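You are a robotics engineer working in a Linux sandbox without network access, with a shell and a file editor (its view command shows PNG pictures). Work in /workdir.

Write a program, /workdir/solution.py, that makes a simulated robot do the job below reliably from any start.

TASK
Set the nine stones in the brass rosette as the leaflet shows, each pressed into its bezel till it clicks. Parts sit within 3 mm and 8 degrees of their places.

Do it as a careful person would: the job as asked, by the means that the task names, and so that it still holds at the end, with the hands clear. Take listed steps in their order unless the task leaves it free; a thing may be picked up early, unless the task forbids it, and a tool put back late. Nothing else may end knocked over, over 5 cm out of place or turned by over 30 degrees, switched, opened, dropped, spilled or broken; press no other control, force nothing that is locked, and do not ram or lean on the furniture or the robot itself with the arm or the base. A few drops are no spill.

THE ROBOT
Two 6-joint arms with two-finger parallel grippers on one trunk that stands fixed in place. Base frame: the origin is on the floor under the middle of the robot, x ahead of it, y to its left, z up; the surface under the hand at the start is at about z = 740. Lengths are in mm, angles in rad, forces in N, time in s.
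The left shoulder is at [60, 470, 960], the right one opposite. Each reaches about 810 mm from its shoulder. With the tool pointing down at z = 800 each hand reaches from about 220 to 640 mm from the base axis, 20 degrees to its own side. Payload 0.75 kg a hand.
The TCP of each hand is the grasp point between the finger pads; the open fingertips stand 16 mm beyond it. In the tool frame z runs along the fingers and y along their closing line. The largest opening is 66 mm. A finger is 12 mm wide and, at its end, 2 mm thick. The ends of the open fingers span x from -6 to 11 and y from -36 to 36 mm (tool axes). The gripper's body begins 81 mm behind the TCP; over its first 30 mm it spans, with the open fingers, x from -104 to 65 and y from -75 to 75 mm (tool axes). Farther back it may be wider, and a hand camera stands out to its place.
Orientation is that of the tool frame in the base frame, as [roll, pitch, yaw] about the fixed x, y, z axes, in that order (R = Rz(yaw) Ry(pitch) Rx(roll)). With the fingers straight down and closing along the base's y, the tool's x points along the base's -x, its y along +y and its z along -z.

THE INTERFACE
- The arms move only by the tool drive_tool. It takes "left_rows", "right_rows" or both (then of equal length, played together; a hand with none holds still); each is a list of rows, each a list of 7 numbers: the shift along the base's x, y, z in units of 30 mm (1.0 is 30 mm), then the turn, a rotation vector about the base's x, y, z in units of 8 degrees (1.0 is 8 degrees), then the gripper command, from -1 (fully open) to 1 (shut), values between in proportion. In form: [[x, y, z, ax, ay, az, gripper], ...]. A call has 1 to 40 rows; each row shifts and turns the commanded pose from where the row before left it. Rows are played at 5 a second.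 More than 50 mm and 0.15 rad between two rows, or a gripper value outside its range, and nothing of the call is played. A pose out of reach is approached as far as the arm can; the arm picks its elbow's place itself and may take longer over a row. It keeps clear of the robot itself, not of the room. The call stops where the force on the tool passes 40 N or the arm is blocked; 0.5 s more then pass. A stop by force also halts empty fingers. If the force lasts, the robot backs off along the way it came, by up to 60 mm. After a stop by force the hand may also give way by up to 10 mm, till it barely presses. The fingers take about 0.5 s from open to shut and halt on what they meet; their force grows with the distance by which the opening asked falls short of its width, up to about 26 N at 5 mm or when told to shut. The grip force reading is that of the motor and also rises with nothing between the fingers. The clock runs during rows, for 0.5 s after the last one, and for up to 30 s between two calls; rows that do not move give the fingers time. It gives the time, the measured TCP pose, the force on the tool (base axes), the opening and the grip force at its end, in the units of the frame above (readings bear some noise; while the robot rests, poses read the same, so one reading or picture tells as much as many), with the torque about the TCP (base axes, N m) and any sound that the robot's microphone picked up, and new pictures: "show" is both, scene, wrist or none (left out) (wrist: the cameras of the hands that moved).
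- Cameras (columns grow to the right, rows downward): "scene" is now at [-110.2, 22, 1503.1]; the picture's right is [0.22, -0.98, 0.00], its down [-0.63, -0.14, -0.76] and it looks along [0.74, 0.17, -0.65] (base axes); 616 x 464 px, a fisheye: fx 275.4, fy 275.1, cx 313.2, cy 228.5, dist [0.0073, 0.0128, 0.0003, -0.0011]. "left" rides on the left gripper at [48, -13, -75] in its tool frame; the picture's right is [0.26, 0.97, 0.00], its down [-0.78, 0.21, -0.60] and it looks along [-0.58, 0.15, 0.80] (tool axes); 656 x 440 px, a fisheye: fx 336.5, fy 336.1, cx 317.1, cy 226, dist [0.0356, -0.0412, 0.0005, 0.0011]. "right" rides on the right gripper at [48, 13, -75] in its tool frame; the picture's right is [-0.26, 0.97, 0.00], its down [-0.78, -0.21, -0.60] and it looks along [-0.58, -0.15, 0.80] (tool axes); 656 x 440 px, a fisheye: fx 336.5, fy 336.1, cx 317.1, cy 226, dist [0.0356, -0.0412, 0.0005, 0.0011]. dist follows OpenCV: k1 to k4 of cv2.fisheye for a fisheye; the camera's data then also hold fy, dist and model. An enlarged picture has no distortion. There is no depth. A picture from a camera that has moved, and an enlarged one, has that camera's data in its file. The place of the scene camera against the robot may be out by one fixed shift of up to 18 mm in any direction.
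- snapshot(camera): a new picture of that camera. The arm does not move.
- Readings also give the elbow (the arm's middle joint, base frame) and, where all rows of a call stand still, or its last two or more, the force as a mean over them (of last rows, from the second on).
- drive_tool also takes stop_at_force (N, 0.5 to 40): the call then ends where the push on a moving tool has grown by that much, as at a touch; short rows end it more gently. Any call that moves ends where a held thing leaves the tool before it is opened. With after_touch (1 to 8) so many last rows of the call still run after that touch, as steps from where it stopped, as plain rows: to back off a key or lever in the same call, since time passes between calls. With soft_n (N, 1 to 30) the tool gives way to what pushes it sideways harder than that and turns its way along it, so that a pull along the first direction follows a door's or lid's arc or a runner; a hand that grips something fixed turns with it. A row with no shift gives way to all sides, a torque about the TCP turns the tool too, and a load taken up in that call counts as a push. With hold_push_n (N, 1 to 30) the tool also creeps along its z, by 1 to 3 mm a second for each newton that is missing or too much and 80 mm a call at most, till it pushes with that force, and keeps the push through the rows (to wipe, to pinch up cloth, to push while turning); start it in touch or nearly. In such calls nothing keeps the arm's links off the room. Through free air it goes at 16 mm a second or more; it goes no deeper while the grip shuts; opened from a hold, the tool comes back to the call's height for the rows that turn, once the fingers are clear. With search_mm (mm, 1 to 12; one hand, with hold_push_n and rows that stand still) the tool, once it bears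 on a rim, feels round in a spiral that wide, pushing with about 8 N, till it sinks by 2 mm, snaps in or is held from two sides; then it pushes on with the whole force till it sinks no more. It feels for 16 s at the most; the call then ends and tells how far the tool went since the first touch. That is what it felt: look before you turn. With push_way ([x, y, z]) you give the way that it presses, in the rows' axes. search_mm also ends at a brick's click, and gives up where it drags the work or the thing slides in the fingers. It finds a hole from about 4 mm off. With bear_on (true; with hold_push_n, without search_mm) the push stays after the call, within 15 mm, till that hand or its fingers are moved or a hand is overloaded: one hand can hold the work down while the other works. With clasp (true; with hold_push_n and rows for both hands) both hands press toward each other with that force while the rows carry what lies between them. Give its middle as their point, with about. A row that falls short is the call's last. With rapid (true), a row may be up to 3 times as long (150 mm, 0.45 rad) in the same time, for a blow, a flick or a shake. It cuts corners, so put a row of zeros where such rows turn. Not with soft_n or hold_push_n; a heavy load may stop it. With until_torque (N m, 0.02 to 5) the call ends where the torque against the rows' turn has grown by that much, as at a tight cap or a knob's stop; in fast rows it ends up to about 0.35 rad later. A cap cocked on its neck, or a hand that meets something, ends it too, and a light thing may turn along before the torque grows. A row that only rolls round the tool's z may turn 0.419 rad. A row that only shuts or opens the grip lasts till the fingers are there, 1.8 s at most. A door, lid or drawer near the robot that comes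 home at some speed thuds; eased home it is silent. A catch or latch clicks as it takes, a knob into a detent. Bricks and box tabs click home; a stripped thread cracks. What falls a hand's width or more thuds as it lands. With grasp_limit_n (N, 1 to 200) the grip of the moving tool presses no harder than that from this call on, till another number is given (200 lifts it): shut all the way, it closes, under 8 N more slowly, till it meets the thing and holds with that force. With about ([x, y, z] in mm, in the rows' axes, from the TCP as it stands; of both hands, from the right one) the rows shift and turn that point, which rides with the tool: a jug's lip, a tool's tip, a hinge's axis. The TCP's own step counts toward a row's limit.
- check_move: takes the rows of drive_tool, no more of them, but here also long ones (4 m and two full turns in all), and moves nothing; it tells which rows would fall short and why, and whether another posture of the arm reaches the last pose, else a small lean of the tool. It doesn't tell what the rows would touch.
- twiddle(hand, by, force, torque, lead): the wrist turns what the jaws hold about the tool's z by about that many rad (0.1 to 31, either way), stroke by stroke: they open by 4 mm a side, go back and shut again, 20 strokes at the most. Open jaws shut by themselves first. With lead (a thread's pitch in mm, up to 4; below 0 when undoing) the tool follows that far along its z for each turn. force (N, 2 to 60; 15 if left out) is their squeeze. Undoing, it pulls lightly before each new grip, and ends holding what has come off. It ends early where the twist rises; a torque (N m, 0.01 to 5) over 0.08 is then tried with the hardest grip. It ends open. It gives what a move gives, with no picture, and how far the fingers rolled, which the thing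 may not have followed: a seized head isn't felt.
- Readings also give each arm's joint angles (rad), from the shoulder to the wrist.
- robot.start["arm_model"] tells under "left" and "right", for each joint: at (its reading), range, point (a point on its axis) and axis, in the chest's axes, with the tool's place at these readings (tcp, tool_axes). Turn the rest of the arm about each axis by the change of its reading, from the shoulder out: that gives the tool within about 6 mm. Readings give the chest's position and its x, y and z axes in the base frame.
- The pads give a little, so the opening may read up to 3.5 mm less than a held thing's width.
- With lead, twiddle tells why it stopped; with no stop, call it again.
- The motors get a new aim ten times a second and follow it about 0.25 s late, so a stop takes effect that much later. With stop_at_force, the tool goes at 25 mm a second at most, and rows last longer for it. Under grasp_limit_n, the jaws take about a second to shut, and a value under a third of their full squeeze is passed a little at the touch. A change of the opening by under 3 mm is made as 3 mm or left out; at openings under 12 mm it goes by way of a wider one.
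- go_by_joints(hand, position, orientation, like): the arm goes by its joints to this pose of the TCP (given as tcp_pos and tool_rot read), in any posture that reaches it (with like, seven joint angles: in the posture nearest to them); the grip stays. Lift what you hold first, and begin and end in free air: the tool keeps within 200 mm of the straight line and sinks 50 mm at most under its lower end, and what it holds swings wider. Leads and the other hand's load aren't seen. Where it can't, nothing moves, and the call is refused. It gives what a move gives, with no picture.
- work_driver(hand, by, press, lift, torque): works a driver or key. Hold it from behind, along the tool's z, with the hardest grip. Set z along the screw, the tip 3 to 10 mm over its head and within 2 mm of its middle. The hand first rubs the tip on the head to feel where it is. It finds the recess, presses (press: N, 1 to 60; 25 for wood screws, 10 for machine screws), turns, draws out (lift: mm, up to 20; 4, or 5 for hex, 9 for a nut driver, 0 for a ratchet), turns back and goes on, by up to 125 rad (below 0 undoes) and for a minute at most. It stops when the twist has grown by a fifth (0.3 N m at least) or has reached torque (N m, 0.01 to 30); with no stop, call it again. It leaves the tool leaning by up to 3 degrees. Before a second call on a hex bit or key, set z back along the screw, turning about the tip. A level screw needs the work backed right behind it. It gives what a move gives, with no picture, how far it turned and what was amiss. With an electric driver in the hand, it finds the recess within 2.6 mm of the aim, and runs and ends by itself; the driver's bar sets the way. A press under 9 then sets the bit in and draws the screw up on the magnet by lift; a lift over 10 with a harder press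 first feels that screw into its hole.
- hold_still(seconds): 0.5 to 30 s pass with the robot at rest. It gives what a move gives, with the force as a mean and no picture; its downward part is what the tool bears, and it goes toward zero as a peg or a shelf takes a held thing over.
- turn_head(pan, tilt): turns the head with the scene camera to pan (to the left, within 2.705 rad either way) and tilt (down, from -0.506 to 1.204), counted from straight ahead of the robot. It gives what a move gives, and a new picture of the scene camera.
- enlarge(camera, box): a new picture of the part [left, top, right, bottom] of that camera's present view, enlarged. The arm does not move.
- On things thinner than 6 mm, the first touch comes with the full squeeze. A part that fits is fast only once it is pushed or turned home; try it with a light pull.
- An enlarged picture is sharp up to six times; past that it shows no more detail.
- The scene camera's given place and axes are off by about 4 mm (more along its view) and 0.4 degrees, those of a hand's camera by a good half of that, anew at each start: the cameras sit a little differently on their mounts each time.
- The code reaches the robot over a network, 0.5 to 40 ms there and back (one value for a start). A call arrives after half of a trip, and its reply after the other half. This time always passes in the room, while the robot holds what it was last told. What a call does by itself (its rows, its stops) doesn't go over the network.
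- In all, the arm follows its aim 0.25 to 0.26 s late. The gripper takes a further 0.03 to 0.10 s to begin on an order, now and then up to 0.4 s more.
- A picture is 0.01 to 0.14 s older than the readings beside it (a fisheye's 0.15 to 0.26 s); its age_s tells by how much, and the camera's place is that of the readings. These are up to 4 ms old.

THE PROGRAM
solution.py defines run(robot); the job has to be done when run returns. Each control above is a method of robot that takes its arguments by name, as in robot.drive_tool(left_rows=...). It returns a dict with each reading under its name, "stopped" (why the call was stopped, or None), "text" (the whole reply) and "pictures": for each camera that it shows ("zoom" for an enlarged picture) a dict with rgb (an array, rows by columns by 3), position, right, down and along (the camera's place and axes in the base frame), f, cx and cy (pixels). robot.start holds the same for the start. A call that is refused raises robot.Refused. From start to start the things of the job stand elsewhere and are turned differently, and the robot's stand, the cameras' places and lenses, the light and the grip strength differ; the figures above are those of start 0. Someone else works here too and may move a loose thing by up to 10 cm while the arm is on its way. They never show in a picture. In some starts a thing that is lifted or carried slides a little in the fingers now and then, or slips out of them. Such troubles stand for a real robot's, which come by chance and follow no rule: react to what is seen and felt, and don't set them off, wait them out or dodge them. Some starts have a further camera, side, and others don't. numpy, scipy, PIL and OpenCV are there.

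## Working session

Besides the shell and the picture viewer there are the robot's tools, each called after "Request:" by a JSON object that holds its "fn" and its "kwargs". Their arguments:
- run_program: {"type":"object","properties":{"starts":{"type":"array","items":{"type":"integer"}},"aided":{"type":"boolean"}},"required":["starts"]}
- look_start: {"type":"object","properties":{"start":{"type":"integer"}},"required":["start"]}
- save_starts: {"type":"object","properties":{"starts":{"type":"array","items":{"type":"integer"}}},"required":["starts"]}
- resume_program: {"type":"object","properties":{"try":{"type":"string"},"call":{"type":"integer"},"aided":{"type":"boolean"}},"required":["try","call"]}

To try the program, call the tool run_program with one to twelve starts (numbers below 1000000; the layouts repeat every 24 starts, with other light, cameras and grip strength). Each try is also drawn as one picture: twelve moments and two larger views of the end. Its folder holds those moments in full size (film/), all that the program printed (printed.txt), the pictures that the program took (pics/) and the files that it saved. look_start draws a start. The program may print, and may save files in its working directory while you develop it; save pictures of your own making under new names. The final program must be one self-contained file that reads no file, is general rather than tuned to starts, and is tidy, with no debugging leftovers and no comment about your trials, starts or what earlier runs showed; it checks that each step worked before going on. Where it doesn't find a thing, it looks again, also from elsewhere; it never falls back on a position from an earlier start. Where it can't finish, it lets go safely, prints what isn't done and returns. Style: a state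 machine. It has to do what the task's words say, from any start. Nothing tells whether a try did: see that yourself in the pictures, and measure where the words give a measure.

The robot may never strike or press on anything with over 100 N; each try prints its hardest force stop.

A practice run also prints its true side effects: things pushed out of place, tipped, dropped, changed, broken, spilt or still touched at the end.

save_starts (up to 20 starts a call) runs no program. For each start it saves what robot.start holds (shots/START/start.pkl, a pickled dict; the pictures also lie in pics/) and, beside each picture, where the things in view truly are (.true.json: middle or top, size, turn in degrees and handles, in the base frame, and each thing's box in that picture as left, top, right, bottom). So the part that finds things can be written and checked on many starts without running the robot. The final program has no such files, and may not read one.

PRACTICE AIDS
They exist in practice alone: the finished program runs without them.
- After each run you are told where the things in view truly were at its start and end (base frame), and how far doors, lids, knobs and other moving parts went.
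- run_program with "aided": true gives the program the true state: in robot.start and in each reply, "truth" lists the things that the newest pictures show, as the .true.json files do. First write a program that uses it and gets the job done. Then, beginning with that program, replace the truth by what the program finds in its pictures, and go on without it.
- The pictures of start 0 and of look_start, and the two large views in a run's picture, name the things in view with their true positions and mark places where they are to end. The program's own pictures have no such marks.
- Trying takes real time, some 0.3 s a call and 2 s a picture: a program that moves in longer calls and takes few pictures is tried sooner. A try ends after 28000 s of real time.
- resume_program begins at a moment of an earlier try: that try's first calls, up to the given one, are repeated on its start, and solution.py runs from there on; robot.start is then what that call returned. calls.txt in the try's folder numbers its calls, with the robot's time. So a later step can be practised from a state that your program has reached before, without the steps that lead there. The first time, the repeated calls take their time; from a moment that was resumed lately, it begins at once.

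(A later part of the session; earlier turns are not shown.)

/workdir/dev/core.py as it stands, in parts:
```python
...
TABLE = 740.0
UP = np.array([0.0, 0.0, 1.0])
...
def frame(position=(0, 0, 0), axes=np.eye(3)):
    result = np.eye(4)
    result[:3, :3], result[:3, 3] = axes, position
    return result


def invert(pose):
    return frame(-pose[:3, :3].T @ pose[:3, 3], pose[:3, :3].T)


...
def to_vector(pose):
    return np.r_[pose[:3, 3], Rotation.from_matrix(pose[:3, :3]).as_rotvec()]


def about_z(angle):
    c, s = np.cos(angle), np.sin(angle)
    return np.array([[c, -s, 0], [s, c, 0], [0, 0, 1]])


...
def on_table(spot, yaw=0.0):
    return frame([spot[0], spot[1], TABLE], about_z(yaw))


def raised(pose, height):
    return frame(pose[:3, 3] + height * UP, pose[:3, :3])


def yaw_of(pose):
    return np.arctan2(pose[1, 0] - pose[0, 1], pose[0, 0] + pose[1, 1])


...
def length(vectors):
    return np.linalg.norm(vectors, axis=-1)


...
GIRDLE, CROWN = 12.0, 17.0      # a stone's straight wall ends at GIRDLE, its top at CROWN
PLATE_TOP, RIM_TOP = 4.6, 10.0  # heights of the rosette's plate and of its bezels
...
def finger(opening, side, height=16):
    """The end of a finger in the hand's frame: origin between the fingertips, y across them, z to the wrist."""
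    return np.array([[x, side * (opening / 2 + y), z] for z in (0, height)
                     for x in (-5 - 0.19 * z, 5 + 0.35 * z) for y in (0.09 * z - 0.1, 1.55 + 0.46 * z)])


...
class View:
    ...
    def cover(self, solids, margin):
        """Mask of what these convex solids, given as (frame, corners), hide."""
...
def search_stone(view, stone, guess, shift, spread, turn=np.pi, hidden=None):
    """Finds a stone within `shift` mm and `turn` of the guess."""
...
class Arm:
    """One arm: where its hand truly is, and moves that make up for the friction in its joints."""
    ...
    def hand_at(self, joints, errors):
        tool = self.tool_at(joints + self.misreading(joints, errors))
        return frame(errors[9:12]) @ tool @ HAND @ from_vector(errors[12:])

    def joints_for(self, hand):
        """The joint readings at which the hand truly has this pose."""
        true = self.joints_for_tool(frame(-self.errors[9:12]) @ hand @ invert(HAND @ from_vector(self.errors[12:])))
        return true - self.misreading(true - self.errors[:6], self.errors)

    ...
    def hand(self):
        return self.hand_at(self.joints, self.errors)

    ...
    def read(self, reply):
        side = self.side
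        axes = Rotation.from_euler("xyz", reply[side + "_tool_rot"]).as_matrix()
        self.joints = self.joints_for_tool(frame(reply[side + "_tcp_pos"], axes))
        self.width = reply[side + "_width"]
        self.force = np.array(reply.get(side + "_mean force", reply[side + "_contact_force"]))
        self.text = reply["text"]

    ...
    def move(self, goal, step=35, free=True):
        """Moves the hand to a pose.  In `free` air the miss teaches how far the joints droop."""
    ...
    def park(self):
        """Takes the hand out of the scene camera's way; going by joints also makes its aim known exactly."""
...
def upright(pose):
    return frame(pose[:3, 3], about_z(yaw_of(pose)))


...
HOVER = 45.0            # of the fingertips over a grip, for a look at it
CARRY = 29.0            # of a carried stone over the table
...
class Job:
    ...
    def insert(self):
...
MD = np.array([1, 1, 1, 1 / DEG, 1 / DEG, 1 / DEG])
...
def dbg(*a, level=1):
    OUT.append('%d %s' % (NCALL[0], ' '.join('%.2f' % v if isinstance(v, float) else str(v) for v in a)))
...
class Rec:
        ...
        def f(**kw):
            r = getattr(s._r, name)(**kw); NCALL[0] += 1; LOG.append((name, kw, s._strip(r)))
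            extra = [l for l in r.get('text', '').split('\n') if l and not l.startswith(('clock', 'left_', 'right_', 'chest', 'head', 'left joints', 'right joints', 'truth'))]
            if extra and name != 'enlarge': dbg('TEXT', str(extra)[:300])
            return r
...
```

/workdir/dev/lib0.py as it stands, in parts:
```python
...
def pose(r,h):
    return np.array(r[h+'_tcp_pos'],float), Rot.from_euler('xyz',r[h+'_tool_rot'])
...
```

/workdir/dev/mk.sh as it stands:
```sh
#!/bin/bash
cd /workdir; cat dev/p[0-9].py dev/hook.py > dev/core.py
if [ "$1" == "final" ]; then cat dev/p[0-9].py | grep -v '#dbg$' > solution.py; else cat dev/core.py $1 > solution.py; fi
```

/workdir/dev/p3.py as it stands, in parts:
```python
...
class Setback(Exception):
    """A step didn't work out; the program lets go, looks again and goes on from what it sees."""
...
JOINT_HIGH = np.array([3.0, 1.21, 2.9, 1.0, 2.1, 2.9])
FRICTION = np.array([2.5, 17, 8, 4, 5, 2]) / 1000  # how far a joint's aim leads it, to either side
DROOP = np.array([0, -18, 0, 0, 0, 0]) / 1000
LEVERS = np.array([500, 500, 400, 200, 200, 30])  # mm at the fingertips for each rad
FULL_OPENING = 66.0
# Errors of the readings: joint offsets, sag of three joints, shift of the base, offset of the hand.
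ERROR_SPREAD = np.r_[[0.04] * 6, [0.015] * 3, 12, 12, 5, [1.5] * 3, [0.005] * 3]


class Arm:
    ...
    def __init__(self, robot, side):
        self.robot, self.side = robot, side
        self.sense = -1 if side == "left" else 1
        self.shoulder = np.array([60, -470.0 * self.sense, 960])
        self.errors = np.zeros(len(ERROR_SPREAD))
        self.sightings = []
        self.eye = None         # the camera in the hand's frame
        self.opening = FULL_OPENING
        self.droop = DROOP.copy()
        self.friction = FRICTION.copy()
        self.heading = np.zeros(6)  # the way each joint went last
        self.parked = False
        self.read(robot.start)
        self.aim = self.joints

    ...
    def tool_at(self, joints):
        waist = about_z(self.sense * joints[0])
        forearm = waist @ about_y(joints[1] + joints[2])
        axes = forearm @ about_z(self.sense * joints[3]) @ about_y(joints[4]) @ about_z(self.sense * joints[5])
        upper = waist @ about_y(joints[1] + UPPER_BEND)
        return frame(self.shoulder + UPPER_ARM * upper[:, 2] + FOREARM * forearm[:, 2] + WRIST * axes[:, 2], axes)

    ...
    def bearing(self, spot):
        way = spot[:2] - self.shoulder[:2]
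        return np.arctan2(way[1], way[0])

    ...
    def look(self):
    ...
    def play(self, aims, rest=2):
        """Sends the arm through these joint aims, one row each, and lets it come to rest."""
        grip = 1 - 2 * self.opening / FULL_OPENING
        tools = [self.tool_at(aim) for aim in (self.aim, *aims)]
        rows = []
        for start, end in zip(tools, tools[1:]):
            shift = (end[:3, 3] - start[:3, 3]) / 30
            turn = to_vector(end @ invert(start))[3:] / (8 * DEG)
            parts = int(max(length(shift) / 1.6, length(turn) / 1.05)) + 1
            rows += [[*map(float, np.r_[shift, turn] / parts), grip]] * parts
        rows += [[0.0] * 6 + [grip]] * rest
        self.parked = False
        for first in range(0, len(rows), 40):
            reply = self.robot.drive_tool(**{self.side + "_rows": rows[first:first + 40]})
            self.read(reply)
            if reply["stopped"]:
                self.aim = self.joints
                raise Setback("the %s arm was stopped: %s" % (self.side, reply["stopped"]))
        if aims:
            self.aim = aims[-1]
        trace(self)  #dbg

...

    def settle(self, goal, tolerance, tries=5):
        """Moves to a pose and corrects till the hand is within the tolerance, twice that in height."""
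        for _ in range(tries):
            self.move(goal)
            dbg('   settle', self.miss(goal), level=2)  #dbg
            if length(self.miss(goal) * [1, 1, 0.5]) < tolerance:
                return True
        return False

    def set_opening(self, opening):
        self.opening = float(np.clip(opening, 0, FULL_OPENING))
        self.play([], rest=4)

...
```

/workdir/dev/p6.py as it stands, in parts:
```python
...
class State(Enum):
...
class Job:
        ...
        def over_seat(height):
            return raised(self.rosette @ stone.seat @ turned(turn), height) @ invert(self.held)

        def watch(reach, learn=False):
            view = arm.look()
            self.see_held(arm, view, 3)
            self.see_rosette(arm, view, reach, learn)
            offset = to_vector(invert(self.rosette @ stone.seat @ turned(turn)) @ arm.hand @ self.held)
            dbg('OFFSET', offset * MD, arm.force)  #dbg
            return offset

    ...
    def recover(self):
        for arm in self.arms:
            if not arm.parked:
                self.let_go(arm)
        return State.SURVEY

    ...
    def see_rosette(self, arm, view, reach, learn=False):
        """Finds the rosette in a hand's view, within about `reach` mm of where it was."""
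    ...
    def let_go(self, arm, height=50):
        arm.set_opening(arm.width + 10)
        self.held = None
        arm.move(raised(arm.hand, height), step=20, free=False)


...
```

```bash
cd /workdir; cat dev/p6.py; cat dev/sim.py
```

```text
# ---------------------------------------------------------------- the job

class State(Enum):
    SURVEY = auto()     # park the arms and look over the table
    DECIDE = auto()     # choose the next step from what was seen
    SLIDE = auto()      # slide the rosette to the workplace, or back
    SHIFT = auto()      # move a stone out of the rosette's way, or into the worker's reach
    PICK = auto()       # take the next stone
    INSERT = auto()     # lower it into its bezel and let go
    PRESS = auto()      # press it home
    RECOVER = auto()    # let go safely after a setback
    FINISH = auto()
    END = auto()


class Job:
    def __init__(self, robot):
        self.robot = robot
        self.arms = [Arm(robot, side) for side in ("left", "right")]
        self.scene = None
        self.worker = None      # the arm that sets the stones
        self.workplace = None
        self.home = None        # where the rosette lay at first
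        self.filled = []
        self.stone = None       # the one being dealt with
        self.held = None        # its frame in the hand
        self.rosette = None     # as the hand's camera has last seen it
        self.goal = None        # of a slide
        self.setbacks = 0

    def run(self):
        steps = {State.SURVEY: self.survey, State.DECIDE: self.decide, State.SLIDE: self.slide,
                 State.SHIFT: self.shift, State.PICK: self.pick, State.INSERT: self.insert,
                 State.PRESS: self.press, State.RECOVER: self.recover, State.FINISH: self.finish}
        state = State.SURVEY
        while state is not State.END:
            dbg('==', state.name, self.stone and self.stone.name)  #dbg
            try:
                state = steps[state]()
            except (Setback, self.robot.Refused) as trouble:
                print("Setback:", trouble)
                dbg('SETBACK', trouble)  #dbg
                self.setbacks += 1
                state = State.END if self.setbacks > 3 else State.RECOVER

    # States

    def survey(self):
        for arm in self.arms:
            arm.park()
        self.scene = self.scene or Scene(self.robot)
        self.scene.survey(self.filled)
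        if self.home is None:
            self.home = self.scene.rosette
            self.worker, self.workplace = plan_workplace(self.arms, self.scene)
            dbg('worker', self.worker.side, self.workplace, self.scene.leaflet[:2, 3])  #dbg
        return State.DECIDE

    def decide(self):
        scene = self.scene
        if len(self.filled) == len(STONES):
            distance, turn = apart(scene.rosette, self.home)
            if distance < 2 and turn < DEG:
                return State.FINISH
            self.goal = self.home
            return State.SLIDE
        if self.worker.distance(scene.rosette[:2, 3]) > WORK_REACH + 8:
            blocking = in_the_way(scene, self.workplace)
            if blocking:
                self.stone = blocking[0]
                return State.SHIFT
            self.goal = on_table(self.workplace, yaw_of(scene.rosette))
            return State.SLIDE
        self.workplace = scene.rosette[:2, 3]
        self.stone = STONES[len(self.filled)]
        if self.stone not in scene.loose:
            raise Setback("the %s isn't to be seen" % self.stone.name)
        return State.PICK if plan_setting(self.worker, scene, self.stone, scene.loose[self.stone]) else State.SHIFT

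    def slide(self):
        arm, scene = self.worker, self.scene
        self.calibrate(arm)
        grip, end = plan_slide(arm, scene, self.goal, PLATE_TOP + (7.0 if self.filled else 0.5))
        dbg('slide', arm.side, 'lean', tilt_of(grip) / DEG, end[:2, 3])  #dbg
        arm.opening = 58.0
        self.rosette = scene.rosette
        arm.move(raised(self.rosette @ grip, HOVER))
        self.see_rosette(arm, arm.look(), 20, learn=True)
        arm.settle(raised(self.rosette @ grip, 18), 1.5)
        self.see_rosette(arm, arm.look(), 8, learn=True)
        arm.settle(raised(self.rosette @ grip, 6), 1.0)
        arm.move(self.rosette @ grip, free=False)
        dbg('at grip', arm.miss(self.rosette @ grip), arm.force)  #dbg
        arm.set_opening(0)
        dbg('gripped', arm.width, arm.force)  #dbg
        if not 33 < arm.width < 47:
            raise Setback("the fingers missed the rosette")
        self.see_rosette(arm, arm.look(), 8)
        goal = end @ invert(arm.hand.dot(invert(arm.hand)) @ invert(arm.hand) @ on_table(self.rosette[:2, 3], yaw_of(self.rosette)))
        start = arm.hand
        count = int(length(arm.miss(goal)) / 35) + 1
        for share in np.arange(1, count + 1) / count:
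            part = frame(start[:3, 3] + share * (goal[:3, 3] - start[:3, 3]), goal[:3, :3])
            arm.move(part, step=12, free=False)
            dbg('slid', arm.miss(part), arm.force, arm.width)  #dbg
        self.see_rosette(arm, arm.look(), 8) if False else None
        arm.set_opening(56)
        arm.rise(60)
        return State.SURVEY

    def shift(self):
        stone, scene = self.stone, self.scene
        plan = plan_shift(self.arms, self.worker, scene, stone, self.workplace)
        if plan is None:
            raise Setback("neither hand can take the %s" % stone.name)
        arm, lean, spot = plan
        dbg('shift', arm.side, lean / DEG, spot)  #dbg
        self.take(arm, lambda pose, extra: plan_grasp(arm, scene, stone, pose, lean, extra))
        goal = set_down_pose(arm, arm.hand, self.held, spot)
        arm.move(raised(goal, CARRY), step=25)
        self.see_held(arm, arm.look(), 5)
        goal = set_down_pose(arm, arm.hand, self.held, spot)
        arm.settle(raised(goal, 7), 2.0)
        arm.move(raised(goal, -0.5), step=10, free=False)
        dbg('down', arm.miss(goal), arm.force)  #dbg
        self.let_go(arm)
        return State.SURVEY

    def pick(self):
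        arm = self.worker
        self.take(arm, lambda pose, extra: plan_setting(arm, self.scene, self.stone, pose))
        return State.INSERT

    def insert(self):
        arm, stone = self.worker, self.stone
        self.rosette = self.scene.rosette
        turn = seat_turn(arm, self.rosette, stone, self.held)[1]

        def over_seat(height):
            return raised(self.rosette @ stone.seat @ turned(turn), height) @ invert(self.held)

        def watch(reach, learn=False):
            view = arm.look()
            self.see_held(arm, view, 3)
            self.see_rosette(arm, view, reach, learn)
            offset = to_vector(invert(self.rosette @ stone.seat @ turned(turn)) @ arm.hand @ self.held)
            dbg('OFFSET', offset * MD, arm.force)  #dbg
            return offset

        arm.move(over_seat(CARRY - PLATE_TOP), step=25)
        watch(20, learn=True)
        arm.settle(over_seat(14), 1.0)
        watch(4)
        for _ in range(4):
            arm.settle(over_seat(8.5), 0.25)
            offset = watch(3)
            if length(offset[:2]) < 0.4 and abs(offset[5]) < DEG:
                break
        arm.settle(over_seat(6.4), 0.25, 3)
        arm.move(over_seat(1.0), step=5, free=False)
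        offset = watch(3)
        if offset[2] > 3.5:
            raise Setback("the %s didn't go into its bezel" % stone.name)
        self.let_go(arm, 25)
        return State.PRESS

    def press(self):
        arm, stone = self.worker, self.stone
        view = arm.look()
        self.see_rosette(arm, view, 4)
        arm.set_opening(0)
        seat = self.rosette @ stone.seat
        top = frame(seat[:3, 3] + CROWN * UP, about_z(yaw_of(arm.hand)))
        arm.settle(raised(top, 6), 0.6)
        for depth in range(0, 20, 2):
            arm.move(raised(top, -depth), free=False)
            dbg('press', depth, arm.miss(top), arm.force)  #dbg
            if "click" in arm.text or arm.force[2] > 30:
                break
        arm.move(raised(top, 25), free=False)
        arm.set_opening(50)
        view = arm.look()
        self.see_rosette(arm, view, 4)
        fit = search_stone(view, stone, self.rosette @ stone.seat, 3, (5, 5, 5, 0.1, 0.1, 0.2), turn=0)
        dbg('SEATED', fit.share, to_vector(invert(self.rosette @ stone.seat) @ fit.pose) * MD)  #dbg
        self.filled.append(stone)
        return State.SURVEY

    def recover(self):
        for arm in self.arms:
            if not arm.parked:
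                self.let_go(arm)
        return State.SURVEY

    def finish(self):
        print("All nine stones are set.")
        return State.END

    # Steps that the states share

    def calibrate(self, arm):
        """Before an arm's first use, views of the rosette tell how its readings are off."""
        if arm.sightings:
            return
        self.rosette = self.scene.rosette
        for hand in plan_views(arm, self.scene, 5):
            arm.move(hand)
            self.see_rosette(arm, arm.look(), 40, learn=True)

    def see_rosette(self, arm, view, reach, learn=False):
        """Finds the rosette in a hand's view, within about `reach` mm of where it was."""
        solids = [] if self.held is None else [(arm.hand @ self.held, self.stone.corners)]
        spread = (20, 20, 20, 0.05, 0.05, 0.1)
        fit = fit_rosette(view, self.rosette, spread, min(reach, 5), self.filled, solids)
        if fit.share < 0.6:
            guess = search_rosette(view, self.rosette, max(reach, 20), 14 * DEG, (-24, -12, 0, 12, 24))
            fit = fit_rosette(view, guess, spread, 5, self.filled, solids)
        dbg('  rosette', fit.share, fit.count, to_vector(invert(self.rosette) @ fit.pose) * MD)  #dbg
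        keep('rosette', view, guess=self.rosette, pose=fit.pose, share=fit.share, filled=len(self.filled))  #dbg
        if fit.share < 0.45 or fit.count < 120:
            raise Setback("the rosette isn't where it was")
        self.rosette = fit.pose
        if learn:
            self.rosette = arm.learn(view, fit.pose, self.scene.rosette, (1, 1, 0.6, 0.004, 0.004, 0.005)) @ fit.pose

    def see_held(self, arm, view, shift):
        """Finds the stone between the fingers, where it may have turned or slid."""
        stone = self.stone
        if arm.width < 8:
            self.held = None
            raise Setback("the %s isn't in the hand" % stone.name)
        guess = arm.hand @ self.held
        hidden = view.cover([(arm.hand, finger(arm.width, side, 40)[::1]) for side in ()], 0)
        fit = search_stone(view, stone, guess, shift, (5, 5, 1, 0.03, 0.03, 0.3), turn=30 * DEG)
        dbg('  held', fit.share, fit.count, to_vector(invert(guess) @ fit.pose) * MD, 'in hand', to_vector(invert(arm.hand) @ fit.pose) * MD, arm.width)  #dbg
        keep('held', view, stone=stone.name, guess=guess, pose=fit.pose, share=fit.share, hand=arm.hand, width=arm.width)  #dbg
        if fit.share < 0.5:
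            raise Setback("the %s has slipped" % stone.name)
        self.held = invert(arm.hand) @ fit.pose

    def take(self, arm, planner):
        """Picks up the stone; `planner` gives the grasp for the pose in which it is seen."""
        stone = self.stone
        self.calibrate(arm)
        known = pose = self.scene.loose.pop(stone)
        plan = planner(pose, lambda hand: 0.0)
        if plan is None:
            raise Setback("the %s is out of reach" % stone.name)
        _, grip, hand = plan
        place = invert(upright(pose)) @ hand
        dbg('take', arm.side, 'risk', grip.risk, 'width', grip.width, 'q', arm.joints_for(hand))  #dbg
        arm.opening = open_for(grip)
        for height, shift in ((HOVER, 25), (19, 8)):
            arm.settle(raised(upright(pose) @ place, height), height / 10, 3)
            view = arm.look()
            fit = search_stone(view, stone, upright(pose), shift, (20, 20, shift / 5, 0.01, 0.01, 1), turn=25 * DEG)
            dbg('  stone', fit.share, fit.count, to_vector(invert(upright(pose)) @ fit.pose) * MD)  #dbg
            keep('stone', view, stone=stone.name, guess=upright(pose), pose=fit.pose, share=fit.share)  #dbg
            if fit.share < 0.6:
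                raise Setback("the %s isn't where it was" % stone.name)
            pose = fit.pose
            if height == HOVER:
                pose = arm.learn(view, pose, known, (2, 2, 1, 1, 1, 1)) @ pose
        hand = upright(pose) @ place
        arm.settle(raised(hand, 5), 0.8)
        arm.settle(hand, 0.6, 3)
        dbg('at grip', arm.miss(hand), arm.force)  #dbg
        self.held = invert(arm.hand) @ upright(pose)
        arm.set_opening(0)
        dbg('gripped', arm.width, 'of', grip.width, arm.force)  #dbg
        arm.move(raised(arm.hand, CARRY), step=20)
        self.see_held(arm, arm.look(), 6)

    def let_go(self, arm, height=50):
        arm.set_opening(arm.width + 10)
        self.held = None
        arm.move(raised(arm.hand, height), step=20, free=False)


def run(robot):
    Job(robot).run()
import sys; sys.path.insert(0,'dev')
from core import *
class R: start={h+k:v for h in('left','right') for k,v in {'_tool_rot':[3.14,0,3.14],'_tcp_pos':[300,-100,1000],'_width':66,'_contact_force':[0,0,0]}.items()}|{'text':''}
a=Arm(R,'left'); rs=np.random.RandomState(0)
def jac(r,z=755):
    H=frame([60+r,470,z]); q=a.joints_for(H); return np.array([to_vector(invert(H)@a.hand_at(q+1e-5*e,a.errors))/1e-5 for e in np.eye(6)]).T
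for r in (430,495,560):
    J=jac(r); Ji=np.linalg.inv(J); print(r,'mrad/mm x',Ji[:,0]*1e3,'z',Ji[:,2]*1e3,'| mm/mrad x',J[0]/1e3,'z',J[2]/1e3)
J=jac(495,860); Ji=np.linalg.inv(J); F=np.array([1.8,13,6,2,3.5,2])/1e3
def play(q,aim,s):
    u=aim+Ji[:,:3]@rs.randn(3)*s; return np.clip(q,u-F,u+F)
for s in(.35,.5,.65):
  for size,n in((.08,10),(1,1),(.25,1),(3,1)):
    D=[]
    for k in range(100):
        aim=-F*np.sign(Ji[:,2]); q=np.zeros(6); P=[]
        for i in range(12):
            for _ in range(n): aim=aim-Ji[:,2]*size; q=play(q,aim,s)
            P.append(J@q*MD)
        D.append(np.diff(P,axis=0))
    print(s,size,n,np.concatenate(D).std(0))
P=pickle.load(open('runs/011_start0/e.pkl','rb'))
for k in(3,5,6,9): print((P[k]-P[k][0])[:,[0,1,2,4]].T)
```

```bash
cd /workdir; cat > dev/sim2.py <<'EOF'
import sys; sys.path.insert(0,'dev')
from core import *
class R: start={h+k:v for h in('left','right') for k,v in {'_tool_rot':[3.14,0,3.14],'_tcp_pos':[300,-100,1000],'_width':66,'_contact_force':[0,0,0]}.items()}|{'text':''}
a=Arm(R,'left'); rs=np.random.RandomState(0)
def jac(r,z=755):
    H=frame([60+r,470,z]); q=a.joints_for(H); return np.array([to_vector(invert(H)@a.hand_at(q+1e-5*e,a.errors))/1e-5 for e in np.eye(6)]).T
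F0=np.array([1.8,13,6,2,3.5,2])/1e3
class Plant:
    def __init__(s,r):
        s.J=jac(r); s.Ji=np.linalg.inv(s.J); s.F=F0*rs.uniform(.7,1.4,6); s.c=rs.randn(6)*np.array([0,3,3,0,1,0])/1e3
        s.q=s.Ji[:,:3]@np.r_[rs.randn(2)*1.2,14]; s.aim=s.q+s.c+s.F*np.where([0,1,0,0,1,0],-np.sign(s.Ji[:,2]),rs.uniform(-1,1,6))
        s.path=[s.pos()]
    def pos(s): return (s.J@s.q)[:3]
    def step(s,d):
        s.aim=s.aim+s.Ji[:,:3]@d; u=s.aim-s.c+s.Ji[:,:3]@rs.randn(3)*.45; s.q=np.clip(s.q,u-s.F,u+s.F); s.path.append(s.pos()); return s.pos()
    def cross(s):
        P=np.array(s.path); k=np.argmax(P[:,2]<0); t=P[k-1,2]/(P[k-1,2]-P[k,2]); return P[k-1]+(P[k]-P[k-1])*t
def C1(p,g=.7,dz=1.0):
    x=p.pos()
    while x[2]>0: x=p.step(np.r_[-g*x[:2],-dz if x[2]>2 else -dz])
NS=rs.randn(32,3)*.45; NS=np.r_[NS,-NS]
def C2(p,dz=1.0,last=1.0,al=.4):
    c=np.zeros(6); x=p.pos(); T=p.Ji[:,:3]
    G=np.stack(np.meshgrid(np.arange(-4,4.1,.25),np.arange(-3,3.1,.25),np.arange(-4,.1,.5)),-1).reshape(-1,3)
    G=G[G[:,1]==0]
    while x[2]>0:
        want=np.array([0,0,x[2]-(dz if x[2]>2 else last)])
        def cost(G):
            u=(p.aim-c)+(G[:,None]+NS)@T.T; q=np.clip(p.q,u-F0,u+F0); e=q@p.J[:3].T-want
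            return (e**2*[1,1,.3]).sum(2).mean(1)
        d=G[cost(G).argmin()]; G2=d+np.outer(np.arange(-3,3.1,.1),[0,1,0]); d=G2[cost(G2).argmin()]
        q0=p.q.copy(); x=p.step(d); dq=p.q-q0; lead=p.aim-p.q
        c=np.where(abs(dq)>2e-4,c+al*(lead-np.sign(dq)*F0-c),c+al*(np.clip(c,lead-F0,lead+F0)-c))
def ev(name,f,n=150,**k):
    E=[];N=[]
    for i in range(n):
        p=Plant(rs.uniform(430,560)); f(p,**k); E.append(p.cross()[:2]); N.append(len(p.path))
    E=np.array(E); L=length(E); print(name,k,'mean',E.mean(0),'sd',E.std(0),'>.7 %.2f >1 %.2f >1.3 %.2f'%((L>.7).mean(),(L>1).mean(),(L>1.3).mean()),'steps %.1f'%np.mean(N))
if __name__=='__main__':
    for g in(.3,.5,.7,1):
        for dz in(.5,1,2): ev('C1',C1,300,g=g,dz=dz)
    for dz,last in((.5,.5),(1,1),(2,1),(2,2),(3,1)): ev('C2',C2,dz=dz,last=last)
EOF
python dev/sim2.py
```

```text
C1 {'g': 0.3, 'dz': 0.5} mean [-0.14 -0.  ] sd [0.92 0.24] >.7 0.48 >1 0.31 >1.3 0.19 steps 28.5
C1 {'g': 0.3, 'dz': 1} mean [-0.22  0.01] sd [1.17 0.27] >.7 0.59 >1 0.41 >1.3 0.31 steps 15.5
C1 {'g': 0.3, 'dz': 2} mean [-0.08 -0.02] sd [1.14 0.37] >.7 0.60 >1 0.40 >1.3 0.26 steps 8.6
C1 {'g': 0.5, 'dz': 0.5} mean [-0.23 -0.02] sd [0.82 0.28] >.7 0.45 >1 0.30 >1.3 0.17 steps 27.9
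C1 {'g': 0.5, 'dz': 1} mean [-0.43  0.01] sd [1.08 0.32] >.7 0.63 >1 0.47 >1.3 0.33 steps 15.1
C1 {'g': 0.5, 'dz': 2} mean [-0.21  0.02] sd [1.13 0.33] >.7 0.56 >1 0.40 >1.3 0.28 steps 8.5
C1 {'g': 0.7, 'dz': 0.5} mean [-0.23 -0.  ] sd [0.83 0.29] >.7 0.48 >1 0.26 >1.3 0.15 steps 27.6
C1 {'g': 0.7, 'dz': 1} mean [-0.09 -0.02] sd [1.05 0.3 ] >.7 0.55 >1 0.37 >1.3 0.25 steps 15.0
C1 {'g': 0.7, 'dz': 2} mean [-0.32  0.01] sd [1.23 0.35] >.7 0.65 >1 0.47 >1.3 0.34 steps 8.4
C1 {'g': 1, 'dz': 0.5} mean [-0.14 -0.  ] sd [0.75 0.31] >.7 0.42 >1 0.22 >1.3 0.11 steps 26.9
C1 {'g': 1, 'dz': 1} mean [-0.23 -0.  ] sd [0.9 0.3] >.7 0.47 >1 0.31 >1.3 0.19 steps 14.5
C1 {'g': 1, 'dz': 2} mean [-0.24 -0.01] sd [1.21 0.36] >.7 0.65 >1 0.46 >1.3 0.34 steps 8.3
C2 {'dz': 0.5, 'last': 0.5} mean [-0.03  0.01] sd [0.66 0.14] >.7 0.25 >1 0.11 >1.3 0.05 steps 633.9
C2 {'dz': 1, 'last': 1} mean [-0.05  0.  ] sd [0.56 0.15] >.7 0.22 >1 0.08 >1.3 0.03 steps 26.3
C2 {'dz': 2, 'last': 1} mean [-0.05 -0.02] sd [0.63 0.19] >.7 0.25 >1 0.10 >1.3 0.05 steps 9.4
C2 {'dz': 2, 'last': 2} mean [-0.04  0.01] sd [0.62 0.17] >.7 0.25 >1 0.13 >1.3 0.05 steps 9.0
C2 {'dz': 3, 'last': 1} mean [-0.11  0.01] sd [0.71 0.17] >.7 0.31 >1 0.15 >1.3 0.07 steps 7.2
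```

```bash
cd /workdir; cat > dev/e2.py <<'EOF'

def experiment(robot):
    arm = Arm(robot, 'left'); arm.park(); arm.opening = 0.0
    def call(tag, rows, **kw):
        h0, q0 = arm.hand, arm.joints
        r = robot.drive_tool(left_rows=rows, **kw); arm.read(r)
        dbg(tag, 'z %.1f' % (arm.hand[2, 3] - TABLE), 'd', arm.hand[:3, 3] - h0[:3, 3], 'dq', (arm.joints - q0) * 1e3, 'F', arm.force, 't %.1f' % r['clock'], r['stopped'])
    still = [0.] * 6 + [1.]
    for k, (n, rows) in enumerate(((1, 1), (3, 1), (6, 1), (3, 2), (10, 1), (3, 1))):
        H = frame([540, 470, TABLE + 70]); arm.move(H); arm.move(raised(H, -30))
        for i in range(3): call('step', [[0, 0, -1.5 / 30, 0, 0, 0, 1.]] + [still] * 2)
        for i in range(3): call('air %d %d' % (n, rows), [still] * rows, hold_push_n=n, push_way=[0, 0, -1])
        call('still', [still] * 2)
        call('land', [still] * 15, hold_push_n=4, push_way=[0, 0, -1])
        call('still', [still] * 3)
        if k % 2: call('press', [still] * 15, hold_push_n=25, push_way=[0.3 * (k - 3), 0, -1]); call('still', [still] * 3)
        for i in range(5): call('up', [[0, 0, 5 / 30, 0, 0, 0, 1.]] + [still] * 2)
        call('up', [[0, 0, 1, 0, 0, 0, 1.]] + [still] * 2)
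        arm.parked = False; arm.aim = arm.joints; arm.park()
EOF
dev/mk.sh dev/e2.py
```

```text
(no output)
```

Request:
{"fn": "run_program", "kwargs": {"starts": [0]}}

```text
start 0: the program ran to its end; ended at 174 s after 121 calls; force stops 0; side effects: none; picture: runs/012_start0/film.png
truly, at the start (base frame, mm): turquoise drop stone middle [378.0, -89.0, 748.0], turned -37.0 degrees; carnelian square stone middle [335.0, 108.0, 749.0], turned 18.0 degrees; lapis oval stone middle [510.0, -261.0, 749.0], turned 2.0 degrees; citrine triangle stone middle [434.0, 354.0, 749.0], turned 7.0 degrees; jade oblong stone middle [462.0, 173.0, 749.0], turned -63.0 degrees; rose quartz marquise stone middle [460.0, -131.0, 749.0], turned 110.0 degrees; onyx hexagon stone middle [635.0, 203.0, 749.0], turned 42.0 degrees; amethyst trapeze stone middle [642.0, -170.0, 748.0], turned 26.0 degrees; glass eye cabochon middle [470.0, 259.0, 749.0], turned 70.0 degrees; brass rosette middle [520.0, 40.0, 745.0], turned -90.0 degrees
truly, at the end (base frame, mm): turquoise drop stone middle [378.0, -89.0, 748.0], turned -37.0 degrees; carnelian square stone middle [335.0, 108.0, 749.0], turned 18.0 degrees; lapis oval stone middle [510.0, -261.0, 749.0], turned 2.0 degrees; citrine triangle stone middle [434.0, 354.0, 749.0], turned 7.0 degrees; jade oblong stone middle [462.0, 173.0, 749.0], turned -63.0 degrees; rose quartz marquise stone middle [460.0, -131.0, 749.0], turned 110.0 degrees; onyx hexagon stone middle [635.0, 203.0, 749.0], turned 42.0 degrees; amethyst trapeze stone middle [642.0, -170.0, 748.0], turned 26.0 degrees; glass eye cabochon middle [470.0, 259.0, 749.0], turned 70.0 degrees; brass rosette middle [520.0, 40.0, 745.0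], turned -90.0 degrees
```

```bash
cd /workdir; head -62 runs/012_start0/dbg.txt | cut -c1-190; cat runs/012_start0/printed.txt
```

```text
4 step z 37.1 d [ 0.   0.9 -1.6] dq [-1.86  2.99  0.6   0.01 -3.59 -1.87] F [ 0.63 -0.43  1.88] t 7.5 None
5 step z 35.2 d [ 0.1 -0.2 -1.9] dq [ 0.41  3.85  0.14  0.01 -3.99  0.39] F [ 0.78 -0.01  1.42] t 8.7 None
6 step z 34.5 d [-0.07  0.6  -0.71] dq [-1.25 -0.09  2.98  0.03 -4.88 -1.28] F [ 0.81 -0.14  1.78] t 9.8 None
7 air 1 1 z 34.5 d [0. 0. 0.] dq [0. 0. 0. 0. 0. 0.] F [-0.2  0.1  1.5] t 10.6 None
8 air 1 1 z 33.5 d [-0.03 -0.1  -0.99] dq [ 0.21  3.02 -1.86 -0.02  0.83  0.23] F [0.7 0.5 1.8] t 11.3 None
9 air 1 1 z 33.5 d [0. 0. 0.] dq [0. 0. 0. 0. 0. 0.] F [1.1 0.2 2.1] t 12.0 None
10 still z 33.5 d [0. 0. 0.] dq [0. 0. 0. 0. 0. 0.] F [0.64 0.14 1.72] t 12.9 None
11 land z -1.3 d [ -0.47   0.09 -34.81] dq [ -0.22  67.09   9.64   0.27 -78.73   1.34] F [ 0.2  -0.05  2.15] t 16.5 None
12 still z -1.3 d [0. 0. 0.] dq [0. 0. 0. 0. 0. 0.] F [-2.22 -0.2   7.34] t 17.6 None
13 up z -1.3 d [0. 0. 0.] dq [0. 0. 0. 0. 0. 0.] F [-0.03  0.54  6.69] t 18.8 None
14 up z -1.2 d [-0.33  0.    0.11] dq [ 0.    0.06 -0.54 -0.03  2.48  0.03] F [4.84 0.38 2.32] t 19.9 None
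15 up z -0.7 d [-4.34  0.17  0.48] dq [-1.21 -0.19 -1.07  2.2  22.29 -2.44] F [ 2.65  0.31 -2.26] t 21.0 None
16 up z 1.4 d [-1.38 -0.2   2.12] dq [ 0.42 -5.15  1.75 -0.08  8.4   0.51] F [ 3.57  0.04 -2.7 ] t 22.2 None
17 up z 5.4 d [0.3 0.2 4. ] dq [-0.41 -7.49 -1.6  -0.06  9.09 -0.33] F [ 4.16  0.02 -2.83] t 23.3 None
18 up z 33.5 d [-2.41 -0.4  28.13] dq [  0.82 -58.15   0.17  -0.27  64.97   2.32] F [ 0.78  0.26 -2.55] t 24.4 None
23 step z 37.1 d [ 0.43 -0.   -0.81] dq [-0.    1.49  0.3  -0.01 -3.79 -0.01] F [ 0.58 -0.1   1.63] t 33.9 None
24 step z 36.1 d [-0.9 -0.1 -1. ] dq [ 0.22 -0.68  5.31  0.01 -4.63  0.2 ] F [0.71 0.03 1.27] t 35.0 None
25 step z 33.5 d [ 0.1  0.2 -2.6] dq [-0.42  5.19  0.36  0.01 -5.55 -0.44] F [0.59 0.09 1.34] t 36.1 None
26 air 3 1 z 32.4 d [-0.4  0.  -1.1] dq [ 0.01  0.96  2.55  0.01 -3.51 -0.01] F [0.1 0.4 2.5] t 36.9 None
27 air 3 1 z 31.2 d [ 0.2 -0.2 -1.2] dq [ 0.41  2.86 -0.73  0.01 -2.13  0.4 ] F [ 0.8 -0.2  1.8] t 37.6 None
28 air 3 1 z 29.8 d [-0.1  0.1 -1.4] dq [-0.21  2.4   0.97  0.01 -3.37 -0.22] F [0.1 0.3 1.5] t 38.3 None
29 still z 29.3 d [ 0.1  0.  -0.5] dq [-0.    1.24 -0.4   0.   -0.84 -0.01] F [0.12 0.01 1.9 ] t 39.3 None
30 land z -1.3 d [ -0.38   0.49 -30.6 ] dq [ -1.03  59.95   6.71   0.22 -67.66   0.79] F [-0.37  0.11  3.28] t 42.8 None
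31 still z -1.3 d [0. 0. 0.] dq [0. 0. 0. 0. 0. 0.] F [-4.99  0.28 11.29] t 44.0 None
32 press z -1.7 d [ 0.25 -0.46 -0.39] dq [ -0.75 -14.51  31.34   5.2  -44.83  -5.3 ] F [-6.    0.38 29.81] t 47.5 None
33 still z -1.7 d [0. 0. 0.] dq [0. 0. 0. 0. 0. 0.] F [-6.26  0.58 32.39] t 48.6 None
34 up z -1.4 d [-0.2 -0.1  0.3] dq [ 0.22 -1.16  1.1  -0.04  0.06  1.25] F [-0.7  -0.11 22.54] t 49.8 None
35 up z -0.9 d [-0.2 -0.3  0.5] dq [ 0.63 -1.58  1.09 -0.03  0.49  0.65] F [ 3.68 -0.07 14.96] t 50.9 None
36 up z -0.7 d [-0.1 -0.1  0.2] dq [ 0.21 -0.68  0.54 -0.01  0.14  0.22] F [ 8.4  -0.07  8.04] t 52.0 None
37 up z -1.0 d [-2.64  0.12 -0.27] dq [ 0.21 -1.28  3.73 -1.27  6.55  1.08] F [9.28 0.54 3.83] t 53.2 None
38 up z -0.8 d [-4.    0.1   0.16] dq [-0.22 -0.03 -0.5   0.08 19.53 -0.14] F [5.44 0.43 2.07] t 54.3 None
39 up z 21.8 d [-6.41 -0.2  22.6 ] dq [  0.43 -48.49   2.72  -0.2   71.77   0.03] F [ 4.12 -0.03 -2.67] t 55.4 None
44 step z 37.5 d [-0.42 -0.6  -1.9 ] dq [ 1.24  2.99  1.83  0.02 -3.82  0.21] F [-0.49  0.2   1.35] t 64.8 None
45 step z 35.7 d [-0.13  0.02 -1.79] dq [ 0.41  4.24 -0.98 -1.19 -1.26  1.06] F [-0.51 -0.23  1.37] t 66.0 None
46 step z 34.5 d [ 0.56 -0.32 -1.21] dq [ 0.21  1.42  2.06  1.23 -7.47 -0.7 ] F [-0.23  0.04  1.52] t 67.1 None
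47 air 6 1 z 32.2 d [ 0.4  0.2 -2.3] dq [-0.41  5.5  -1.43  0.02 -4.07 -0.45] F [-0.1  0.3  1.8] t 67.8 None
48 air 6 1 z 30.0 d [ 0.1 -0.1 -2.2] dq [ 0.21  4.49  0.12  0.02 -4.62  0.17] F [ 0.8 -0.2  1.6] t 68.6 None
49 air 6 1 z 26.8 d [-0.2  0.  -3.2] dq [-0.    5.62  1.97  0.04 -7.59 -0.06] F [-0.1  0.5  1.2] t 69.3 None
50 still z 26.5 d [-0.1  0.  -0.3] dq [-0.    0.3   0.62  0.   -0.93 -0.01] F [ 0.29 -0.13  1.83] t 70.2 None
51 land z -1.1 d [  0.    0.3 -27.6] dq [ -0.62  55.84   2.65   0.3  -58.49  -1.13] F [-0.76  0.27  3.66] t 73.8 None
52 still z -1.1 d [0. 0. 0.] dq [0. 0. 0. 0. 0. 0.] F [-4.86  0.57  9.01] t 74.9 None
53 up z -1.1 d [-0.1 -0.1  0. ] dq [ 0.21 -0.27  0.55  0.   -0.28  0.2 ] F [-0.64  0.48  8.49] t 76.0 None
54 up z -1.0 d [-1.84  0.    0.13] dq [ 0.    0.08 -0.54 -0.07  9.47 -0.9 ] F [2.27 0.43 0.02] t 77.2 None
55 up z -0.8 d [-2.61 -0.2   0.15] dq [ 0.41  0.4  -1.07 -0.06 13.66  1.52] F [ 2.97 -0.16 -2.31] t 78.3 None
56 up z 1.9 d [-0.75 -0.69  2.71] dq [ 1.47 -5.88  0.65 -0.06  8.23 -0.45] F [ 4.61  0.26 -2.98] t 79.5 None
57 up z 6.2 d [-0.76  0.    4.32] dq [ 0.   -8.6  -0.52 -0.07 13.13  0.12] F [ 3.79  0.33 -2.85] t 80.6 None
58 up z 35.6 d [-0.71 -0.72 29.43] dq [  1.04 -55.73  -9.86   0.89  72.59   0.99] F [ 0.67 -0.08 -2.52] t 81.7 None
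63 step z 38.0 d [ 0.3  0.2 -1. ] dq [-0.41  2.72 -1.26 -0.   -1.46 -0.41] F [ 0.41 -0.15  1.65] t 91.2 None
64 step z 37.2 d [ 0.2 -0.3 -0.8] dq [ 0.62  2.06 -0.8   0.   -1.27  0.62] F [0.44 0.04 1.53] t 92.3 None
65 step z 36.3 d [ 0.1 -0.2 -0.9] dq [ 0.41  1.97 -0.22  0.   -1.75  0.41] F [0.92 0.15 1.49] t 93.4 None
66 air 3 2 z 32.6 d [ 0.2  0.2 -3.7] dq [-0.41  7.54  0.17  0.   -7.71 -0.42] F [0.72 0.2  1.47] t 94.3 None
67 air 3 2 z 29.5 d [ 0.33  0.2  -3.11] dq [-0.41  5.62  1.49 -0.01 -9.12 -0.41] F [ 0.47 -0.14  1.8 ] t 95.3 None
68 air 3 2 z 26.2 d [-0.33 -0.2  -3.29] dq [ 0.41  6.64  0.34  0.01 -4.97  0.4 ] F [0.53 0.14 1.59] t 96.2 None
69 still z 26.2 d [0. 0. 0.] dq [0. 0. 0. 0. 0. 0.] F [ 0.82 -0.04  1.65] t 97.2 None
70 land z -1.1 d [  0.43   0.33 -27.31] dq [  0.21  55.     2.58  -2.51 -59.57   1.72] F [-0.6   0.11  4.03] t 100.7 None
71 still z -1.1 d [0.  0.1 0. ] dq [-0.21  0.   -0.   -0.   -0.   -0.21] F [-2.24  0.37 11.46] t 101.8 None
72 press z -1.5 d [ 0.33  0.1  -0.41] dq [-0.2   0.57  0.52 -0.01 -3.09 -0.19] F [-12.56   0.38  25.29] t 105.4 None
73 still z -1.5 d [0. 0. 0.] dq [0. 0. 0. 0. 0. 0.] F [-11.82  -0.31  24.45] t 106.5 None
74 up z -1.3 d [-0.1 -0.1  0.2] dq [ 0.21 -0.69  0.56  0.    0.12  0.21] F [-7.95 -0.2  19.48] t 107.6 None
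75 up z -1.2 d [-0.23 -0.    0.11] dq [-0.    0.33 -1.09  0.01  2.76 -0.01] F [-3.59 -0.19 12.31] t 108.8 None
76 up z -1.0 d [-0.1 -0.2  0.2] dq [ 0.41 -0.69  0.56  0.    0.13  0.41] F [ 3.9  -0.17  3.99] t 109.9 None
77 up z -0.6 d [-3.44  0.06  0.35] dq [-1.53 -1.12  1.14  4.   14.97 -5.95] F [ 2.96 -0.56 -1.17] t 111.0 None
```

```bash
cd /workdir; grep -E "air 10|land|press" runs/012_start0/dbg.txt | tail -8 | cut -c1-170
python - <<'EOF'
import re
s=open('/workdir/dev/p3.py').read()
s=s.replace("FRICTION = np.array([2.5, 17, 8, 4, 5, 2]) / 1000","FRICTION = np.array([1.8, 13, 6, 2, 3.5, 2]) / 1000")
s=s.replace("DROOP = np.array([0, -18, 0, 0, 0, 0]) / 1000","DROOP = np.array([0, -20, -10, 0, 2, 0]) / 1000")
s=s.replace("FULL_OPENING = 66.0\n","FULL_OPENING = 66.0\nCREEP = 0.4     # mm that a row with hold_push_n goes through free air, for each N\nSLANT = 0.2     # of the line on which a hand comes in: mm toward the shoulder for each mm down\n")
s=s.replace("        self.friction = FRICTION.copy()\n","").replace("self.friction","FRICTION")
a=s.index("    def settle("); b=s.index("    def set_opening")
s=s[:a]+'''    def push(self, way, force, rows=1, **options):
        """Lets the hand creep along a way till it bears with this force, or the rows are over."""
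        hand, before = self.hand, self.joints
        start, end = (self.tool_at(self.joints_for(frame(hand[:3, 3] + shift, hand[:3, :3]))) for shift in (0, way))
        still = [0.0] * 6 + [1 - 2 * self.opening / FULL_OPENING]
        reply = self.robot.drive_tool(**{self.side + "_rows": [still] * rows}, hold_push_n=float(force),
                                      push_way=(end - start)[:3, 3].tolist(), **options)
        self.read(reply)
        self.heading = np.where(abs(self.joints - before) > 0.002, np.sign(self.joints - before), self.heading)
        self.aim = self.joints + self.droop + self.heading * FRICTION
        return reply

    def outward(self, pose):
        return about_z(self.bearing(pose[:2, 3]))[:, 0]

    def over(self, goal, height):
        """The pose at this height on the line along which `approach` comes down to the goal."""
        return frame(goal[:3, 3] + height * UP + SLANT * np.clip(height - 1, 0, 20) * self.outward(goal), goal[:3, :3])

    def approach(self, goal, height=0.0):
        """Creeps down to a height over the goal; False if something holds the hand up.

        A joint that turns back throws the fingertips off by some mm.  On a steep line toward
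        the shoulder none has to, and creeping is steadier than plain rows are.
        """
        outward = self.outward(goal)
        across = np.cross(UP, outward)
        held_up = 0.0
        while -self.miss(goal)[2] > height + 0.4:
            above = -self.miss(goal)[2]
            drop = min(above - height, np.clip(above / 3, 1.5, 3.5))
            miss = self.miss(self.over(goal, above - drop))
            way = (np.clip(0.9 * miss @ outward, -0.55 * drop, 0) * outward
                   + np.clip(0.9 * miss @ across, -drop, drop) * across - drop * UP)
            self.push(way, max(length(way) / CREEP, 1.5))
            dbg('   creep %.1f' % -self.miss(goal)[2], 'way', np.array([way @ outward, way @ across, way[2]]), 'off', -np.array([self.miss(goal) @ outward, self.miss(goal) @ across]), 'F', self.force)  #dbg
            held_up = held_up + drop if above + self.miss(goal)[2] < 0.3 * drop else 0.0
            if held_up > 4 and self.force[2] > 5 or held_up > 20:
                return False
        return True

'''+s[b:]
s=s.replace("        self.read(reply)\n        self.parked = True","        self.read(reply)\n        self.droop = DROOP.copy()\n        self.parked = True")
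open('/workdir/dev/p3.py','w').write(s)

s=open('/workdir/dev/p6.py').read()
s=s.replace('''        arm.settle(raised(self.rosette @ grip, 18), 1.5)
        self.see_rosette(arm, arm.look(), 8, learn=True)
        arm.settle(raised(self.rosette @ grip, 6), 1.0)
        arm.move(self.rosette @ grip, free=False)
''','''        arm.move(arm.over(self.rosette @ grip, 24))
        self.see_rosette(arm, arm.look(), 8, learn=True)
        arm.approach(self.rosette @ grip)
''')
s=s.replace("invert(arm.hand.dot(invert(arm.hand)) @ invert(arm.hand) @ on_table(self.rosette[:2, 3], yaw_of(self.rosette)))","invert(on_table(self.rosette[:2, 3], yaw_of(self.rosette))) @ arm.hand")
s=s.replace("        self.see_rosette(arm, arm.look(), 8) if False else None\n","")
s=s.replace('''        arm.settle(raised(goal, 7), 2.0)
        arm.move(raised(goal, -0.5), step=10, free=False)
''','''        arm.move(raised(goal, 12))
        arm.approach(raised(goal, -4))
''')
a=s.index("        arm.move(over_seat(CARRY - PLATE_TOP), step=25)"); b=s.index("    def recover(")
s=s[:a]+'''        arm.move(over_seat(CARRY - PLATE_TOP), step=25)
        watch(20, learn=True)
        arm.move(arm.over(over_seat(7), 32))
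        arm.move(arm.over(over_seat(7), 19))
        arm.approach(over_seat(7), 7)
        watch(4)
        arm.approach(over_seat(7), 1)
        offset = watch(3)
        arm.approach(over_seat(0))
        offset = watch(3)
        if offset[2] > 4:
            raise Setback("the %s didn't go into its bezel" % stone.name)
        self.let_go(arm, 35)
        return State.PRESS

    def press(self):
        arm, stone = self.worker, self.stone
        view = arm.look()
        self.see_rosette(arm, view, 4)
        fit = search_stone(view, stone, self.rosette @ stone.seat, 3, (5, 5, 5, 0.1, 0.1, 0.2), turn=0)
        dbg('LOOSE', fit.share, to_vector(invert(self.rosette @ stone.seat) @ fit.pose) * MD)  #dbg
        arm.set_opening(0)
        seat = self.rosette @ stone.seat
        top = frame(seat[:3, 3] + CROWN * UP, about_z(yaw_of(arm.hand)))
        arm.move(arm.over(raised(top, 3), 16))
        arm.approach(raised(top, 3))
        arm.approach(raised(top, -3))
        for force in (8, 12, 16, 20, 25, 30):
            arm.push(-UP - 0.4 * arm.outward(top), force, 6)
            dbg('press', force, arm.miss(top), arm.force)  #dbg
            if "click" in arm.text:
                break
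        arm.move(raised(top, 40))
        arm.move(raised(top, 25))
        arm.set_opening(50)
        view = arm.look()
        self.see_rosette(arm, view, 4)
        fit = search_stone(view, stone, self.rosette @ stone.seat, 3, (5, 5, 5, 0.1, 0.1, 0.2), turn=0)
        dbg('SEATED', fit.share, to_vector(invert(self.rosette @ stone.seat) @ fit.pose) * MD)  #dbg
        self.filled.append(stone)
        if len(self.filled) == 3: return State.END  #dbg
        return State.SURVEY

'''+s[b:]
s=s.replace("        hidden = view.cover([(arm.hand, finger(arm.width, side, 40)[::1]) for side in ()], 0)\n","")
s=s.replace('''        for height, shift in ((HOVER, 25), (19, 8)):
            arm.settle(raised(upright(pose) @ place, height), height / 10, 3)
''','''        for height, shift in ((HOVER, 25), (22, 8)):
            arm.move(arm.over(upright(pose) @ place, height))
''')
s=s.replace('''        arm.settle(raised(hand, 5), 0.8)
        arm.settle(hand, 0.6, 3)
''','''        arm.approach(hand)
''')
open('/workdir/dev/p6.py','w').write(s)
EOF
dev/mk.sh
```

```text
70 land z -1.1 d [  0.43   0.33 -27.31] dq [  0.21  55.     2.58  -2.51 -59.57   1.72] F [-0.6   0.11  4.03] t 100.7 None
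72 press z -1.5 d [ 0.33  0.1  -0.41] dq [-0.2   0.57  0.52 -0.01 -3.09 -0.19] F [-12.56   0.38  25.29] t 105.4 None
87 air 10 1 z 30.2 d [-0.12  0.1  -4.1 ] dq [-0.21  8.08  0.76  0.04 -7.84 -0.26] F [0.2 0.7 1.1] t 125.8 None
88 air 10 1 z 25.9 d [ 0.2 -0.1 -4.3] dq [ 0.2   8.85  0.06  0.03 -8.91  0.16] F [0.3 0.1 1.6] t 126.5 None
89 air 10 1 z 21.8 d [-0.9  0.  -4.1] dq [  0.01   5.5    5.86   0.03 -11.35  -0.05] F [ 1.4 -0.6  1.9] t 127.2 None
91 land z -1.1 d [  0.22  -0.04 -22.9 ] dq [ -0.82  46.52   1.64   2.69 -49.19  -0.65] F [-0.94  0.28  4.3 ] t 131.7 None
110 land z -1.2 d [  0.66   0.19 -30.51] dq [ -0.42  60.81   4.5    0.37 -69.32   0.98] F [-0.99  0.17  3.14] t 158.0 None
112 press z -1.6 d [ 0.3   0.3  -0.38] dq [-0.62  5.14 -8.8  -0.06  9.66  0.47] F [-14.78   0.04  23.34] t 162.7 None
```

Request:
{"fn": "run_program", "kwargs": {"starts": [0]}}

```text
start 0: the program ran to its end; ended at 401 s after 372 calls; force stops 0; side effects: none; picture: runs/013_start0/film.png
truly, at the start (base frame, mm): turquoise drop stone middle [378.0, -89.0, 748.0], turned -37.0 degrees; carnelian square stone middle [335.0, 108.0, 749.0], turned 18.0 degrees; lapis oval stone middle [510.0, -261.0, 749.0], turned 2.0 degrees; citrine triangle stone middle [434.0, 354.0, 749.0], turned 7.0 degrees; jade oblong stone middle [462.0, 173.0, 749.0], turned -63.0 degrees; rose quartz marquise stone middle [460.0, -131.0, 749.0], turned 110.0 degrees; onyx hexagon stone middle [635.0, 203.0, 749.0], turned 42.0 degrees; amethyst trapeze stone middle [642.0, -170.0, 748.0], turned 26.0 degrees; glass eye cabochon middle [470.0, 259.0, 749.0], turned 70.0 degrees; brass rosette middle [520.0, 40.0, 745.0], turned -90.0 degrees
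truly, at the end (base frame, mm): turquoise drop stone middle [490.0, 128.0, 754.0], turned -91.0 degrees; carnelian square stone middle [267.0, 104.0, 749.0], turned 11.0 degrees; lapis oval stone middle [510.0, -261.0, 749.0], turned 2.0 degrees; citrine triangle stone middle [434.0, 354.0, 749.0], turned 7.0 degrees; jade oblong stone middle [355.0, 131.0, 754.0], turned -91.0 degrees; rose quartz marquise stone middle [460.0, -131.0, 749.0], turned 110.0 degrees; onyx hexagon stone middle [635.0, 203.0, 749.0], turned 42.0 degrees; glass eye cabochon middle [421.0, 129.0, 754.0], turned 54.0 degrees; brass rosette middle [431.0, 129.0, 745.0], turned -91.0 degrees; wall charm leaflet middle [808.0, 71.0, 873.0], turned -89.0 degrees
Setback: the jade oblong isn't where it was
```

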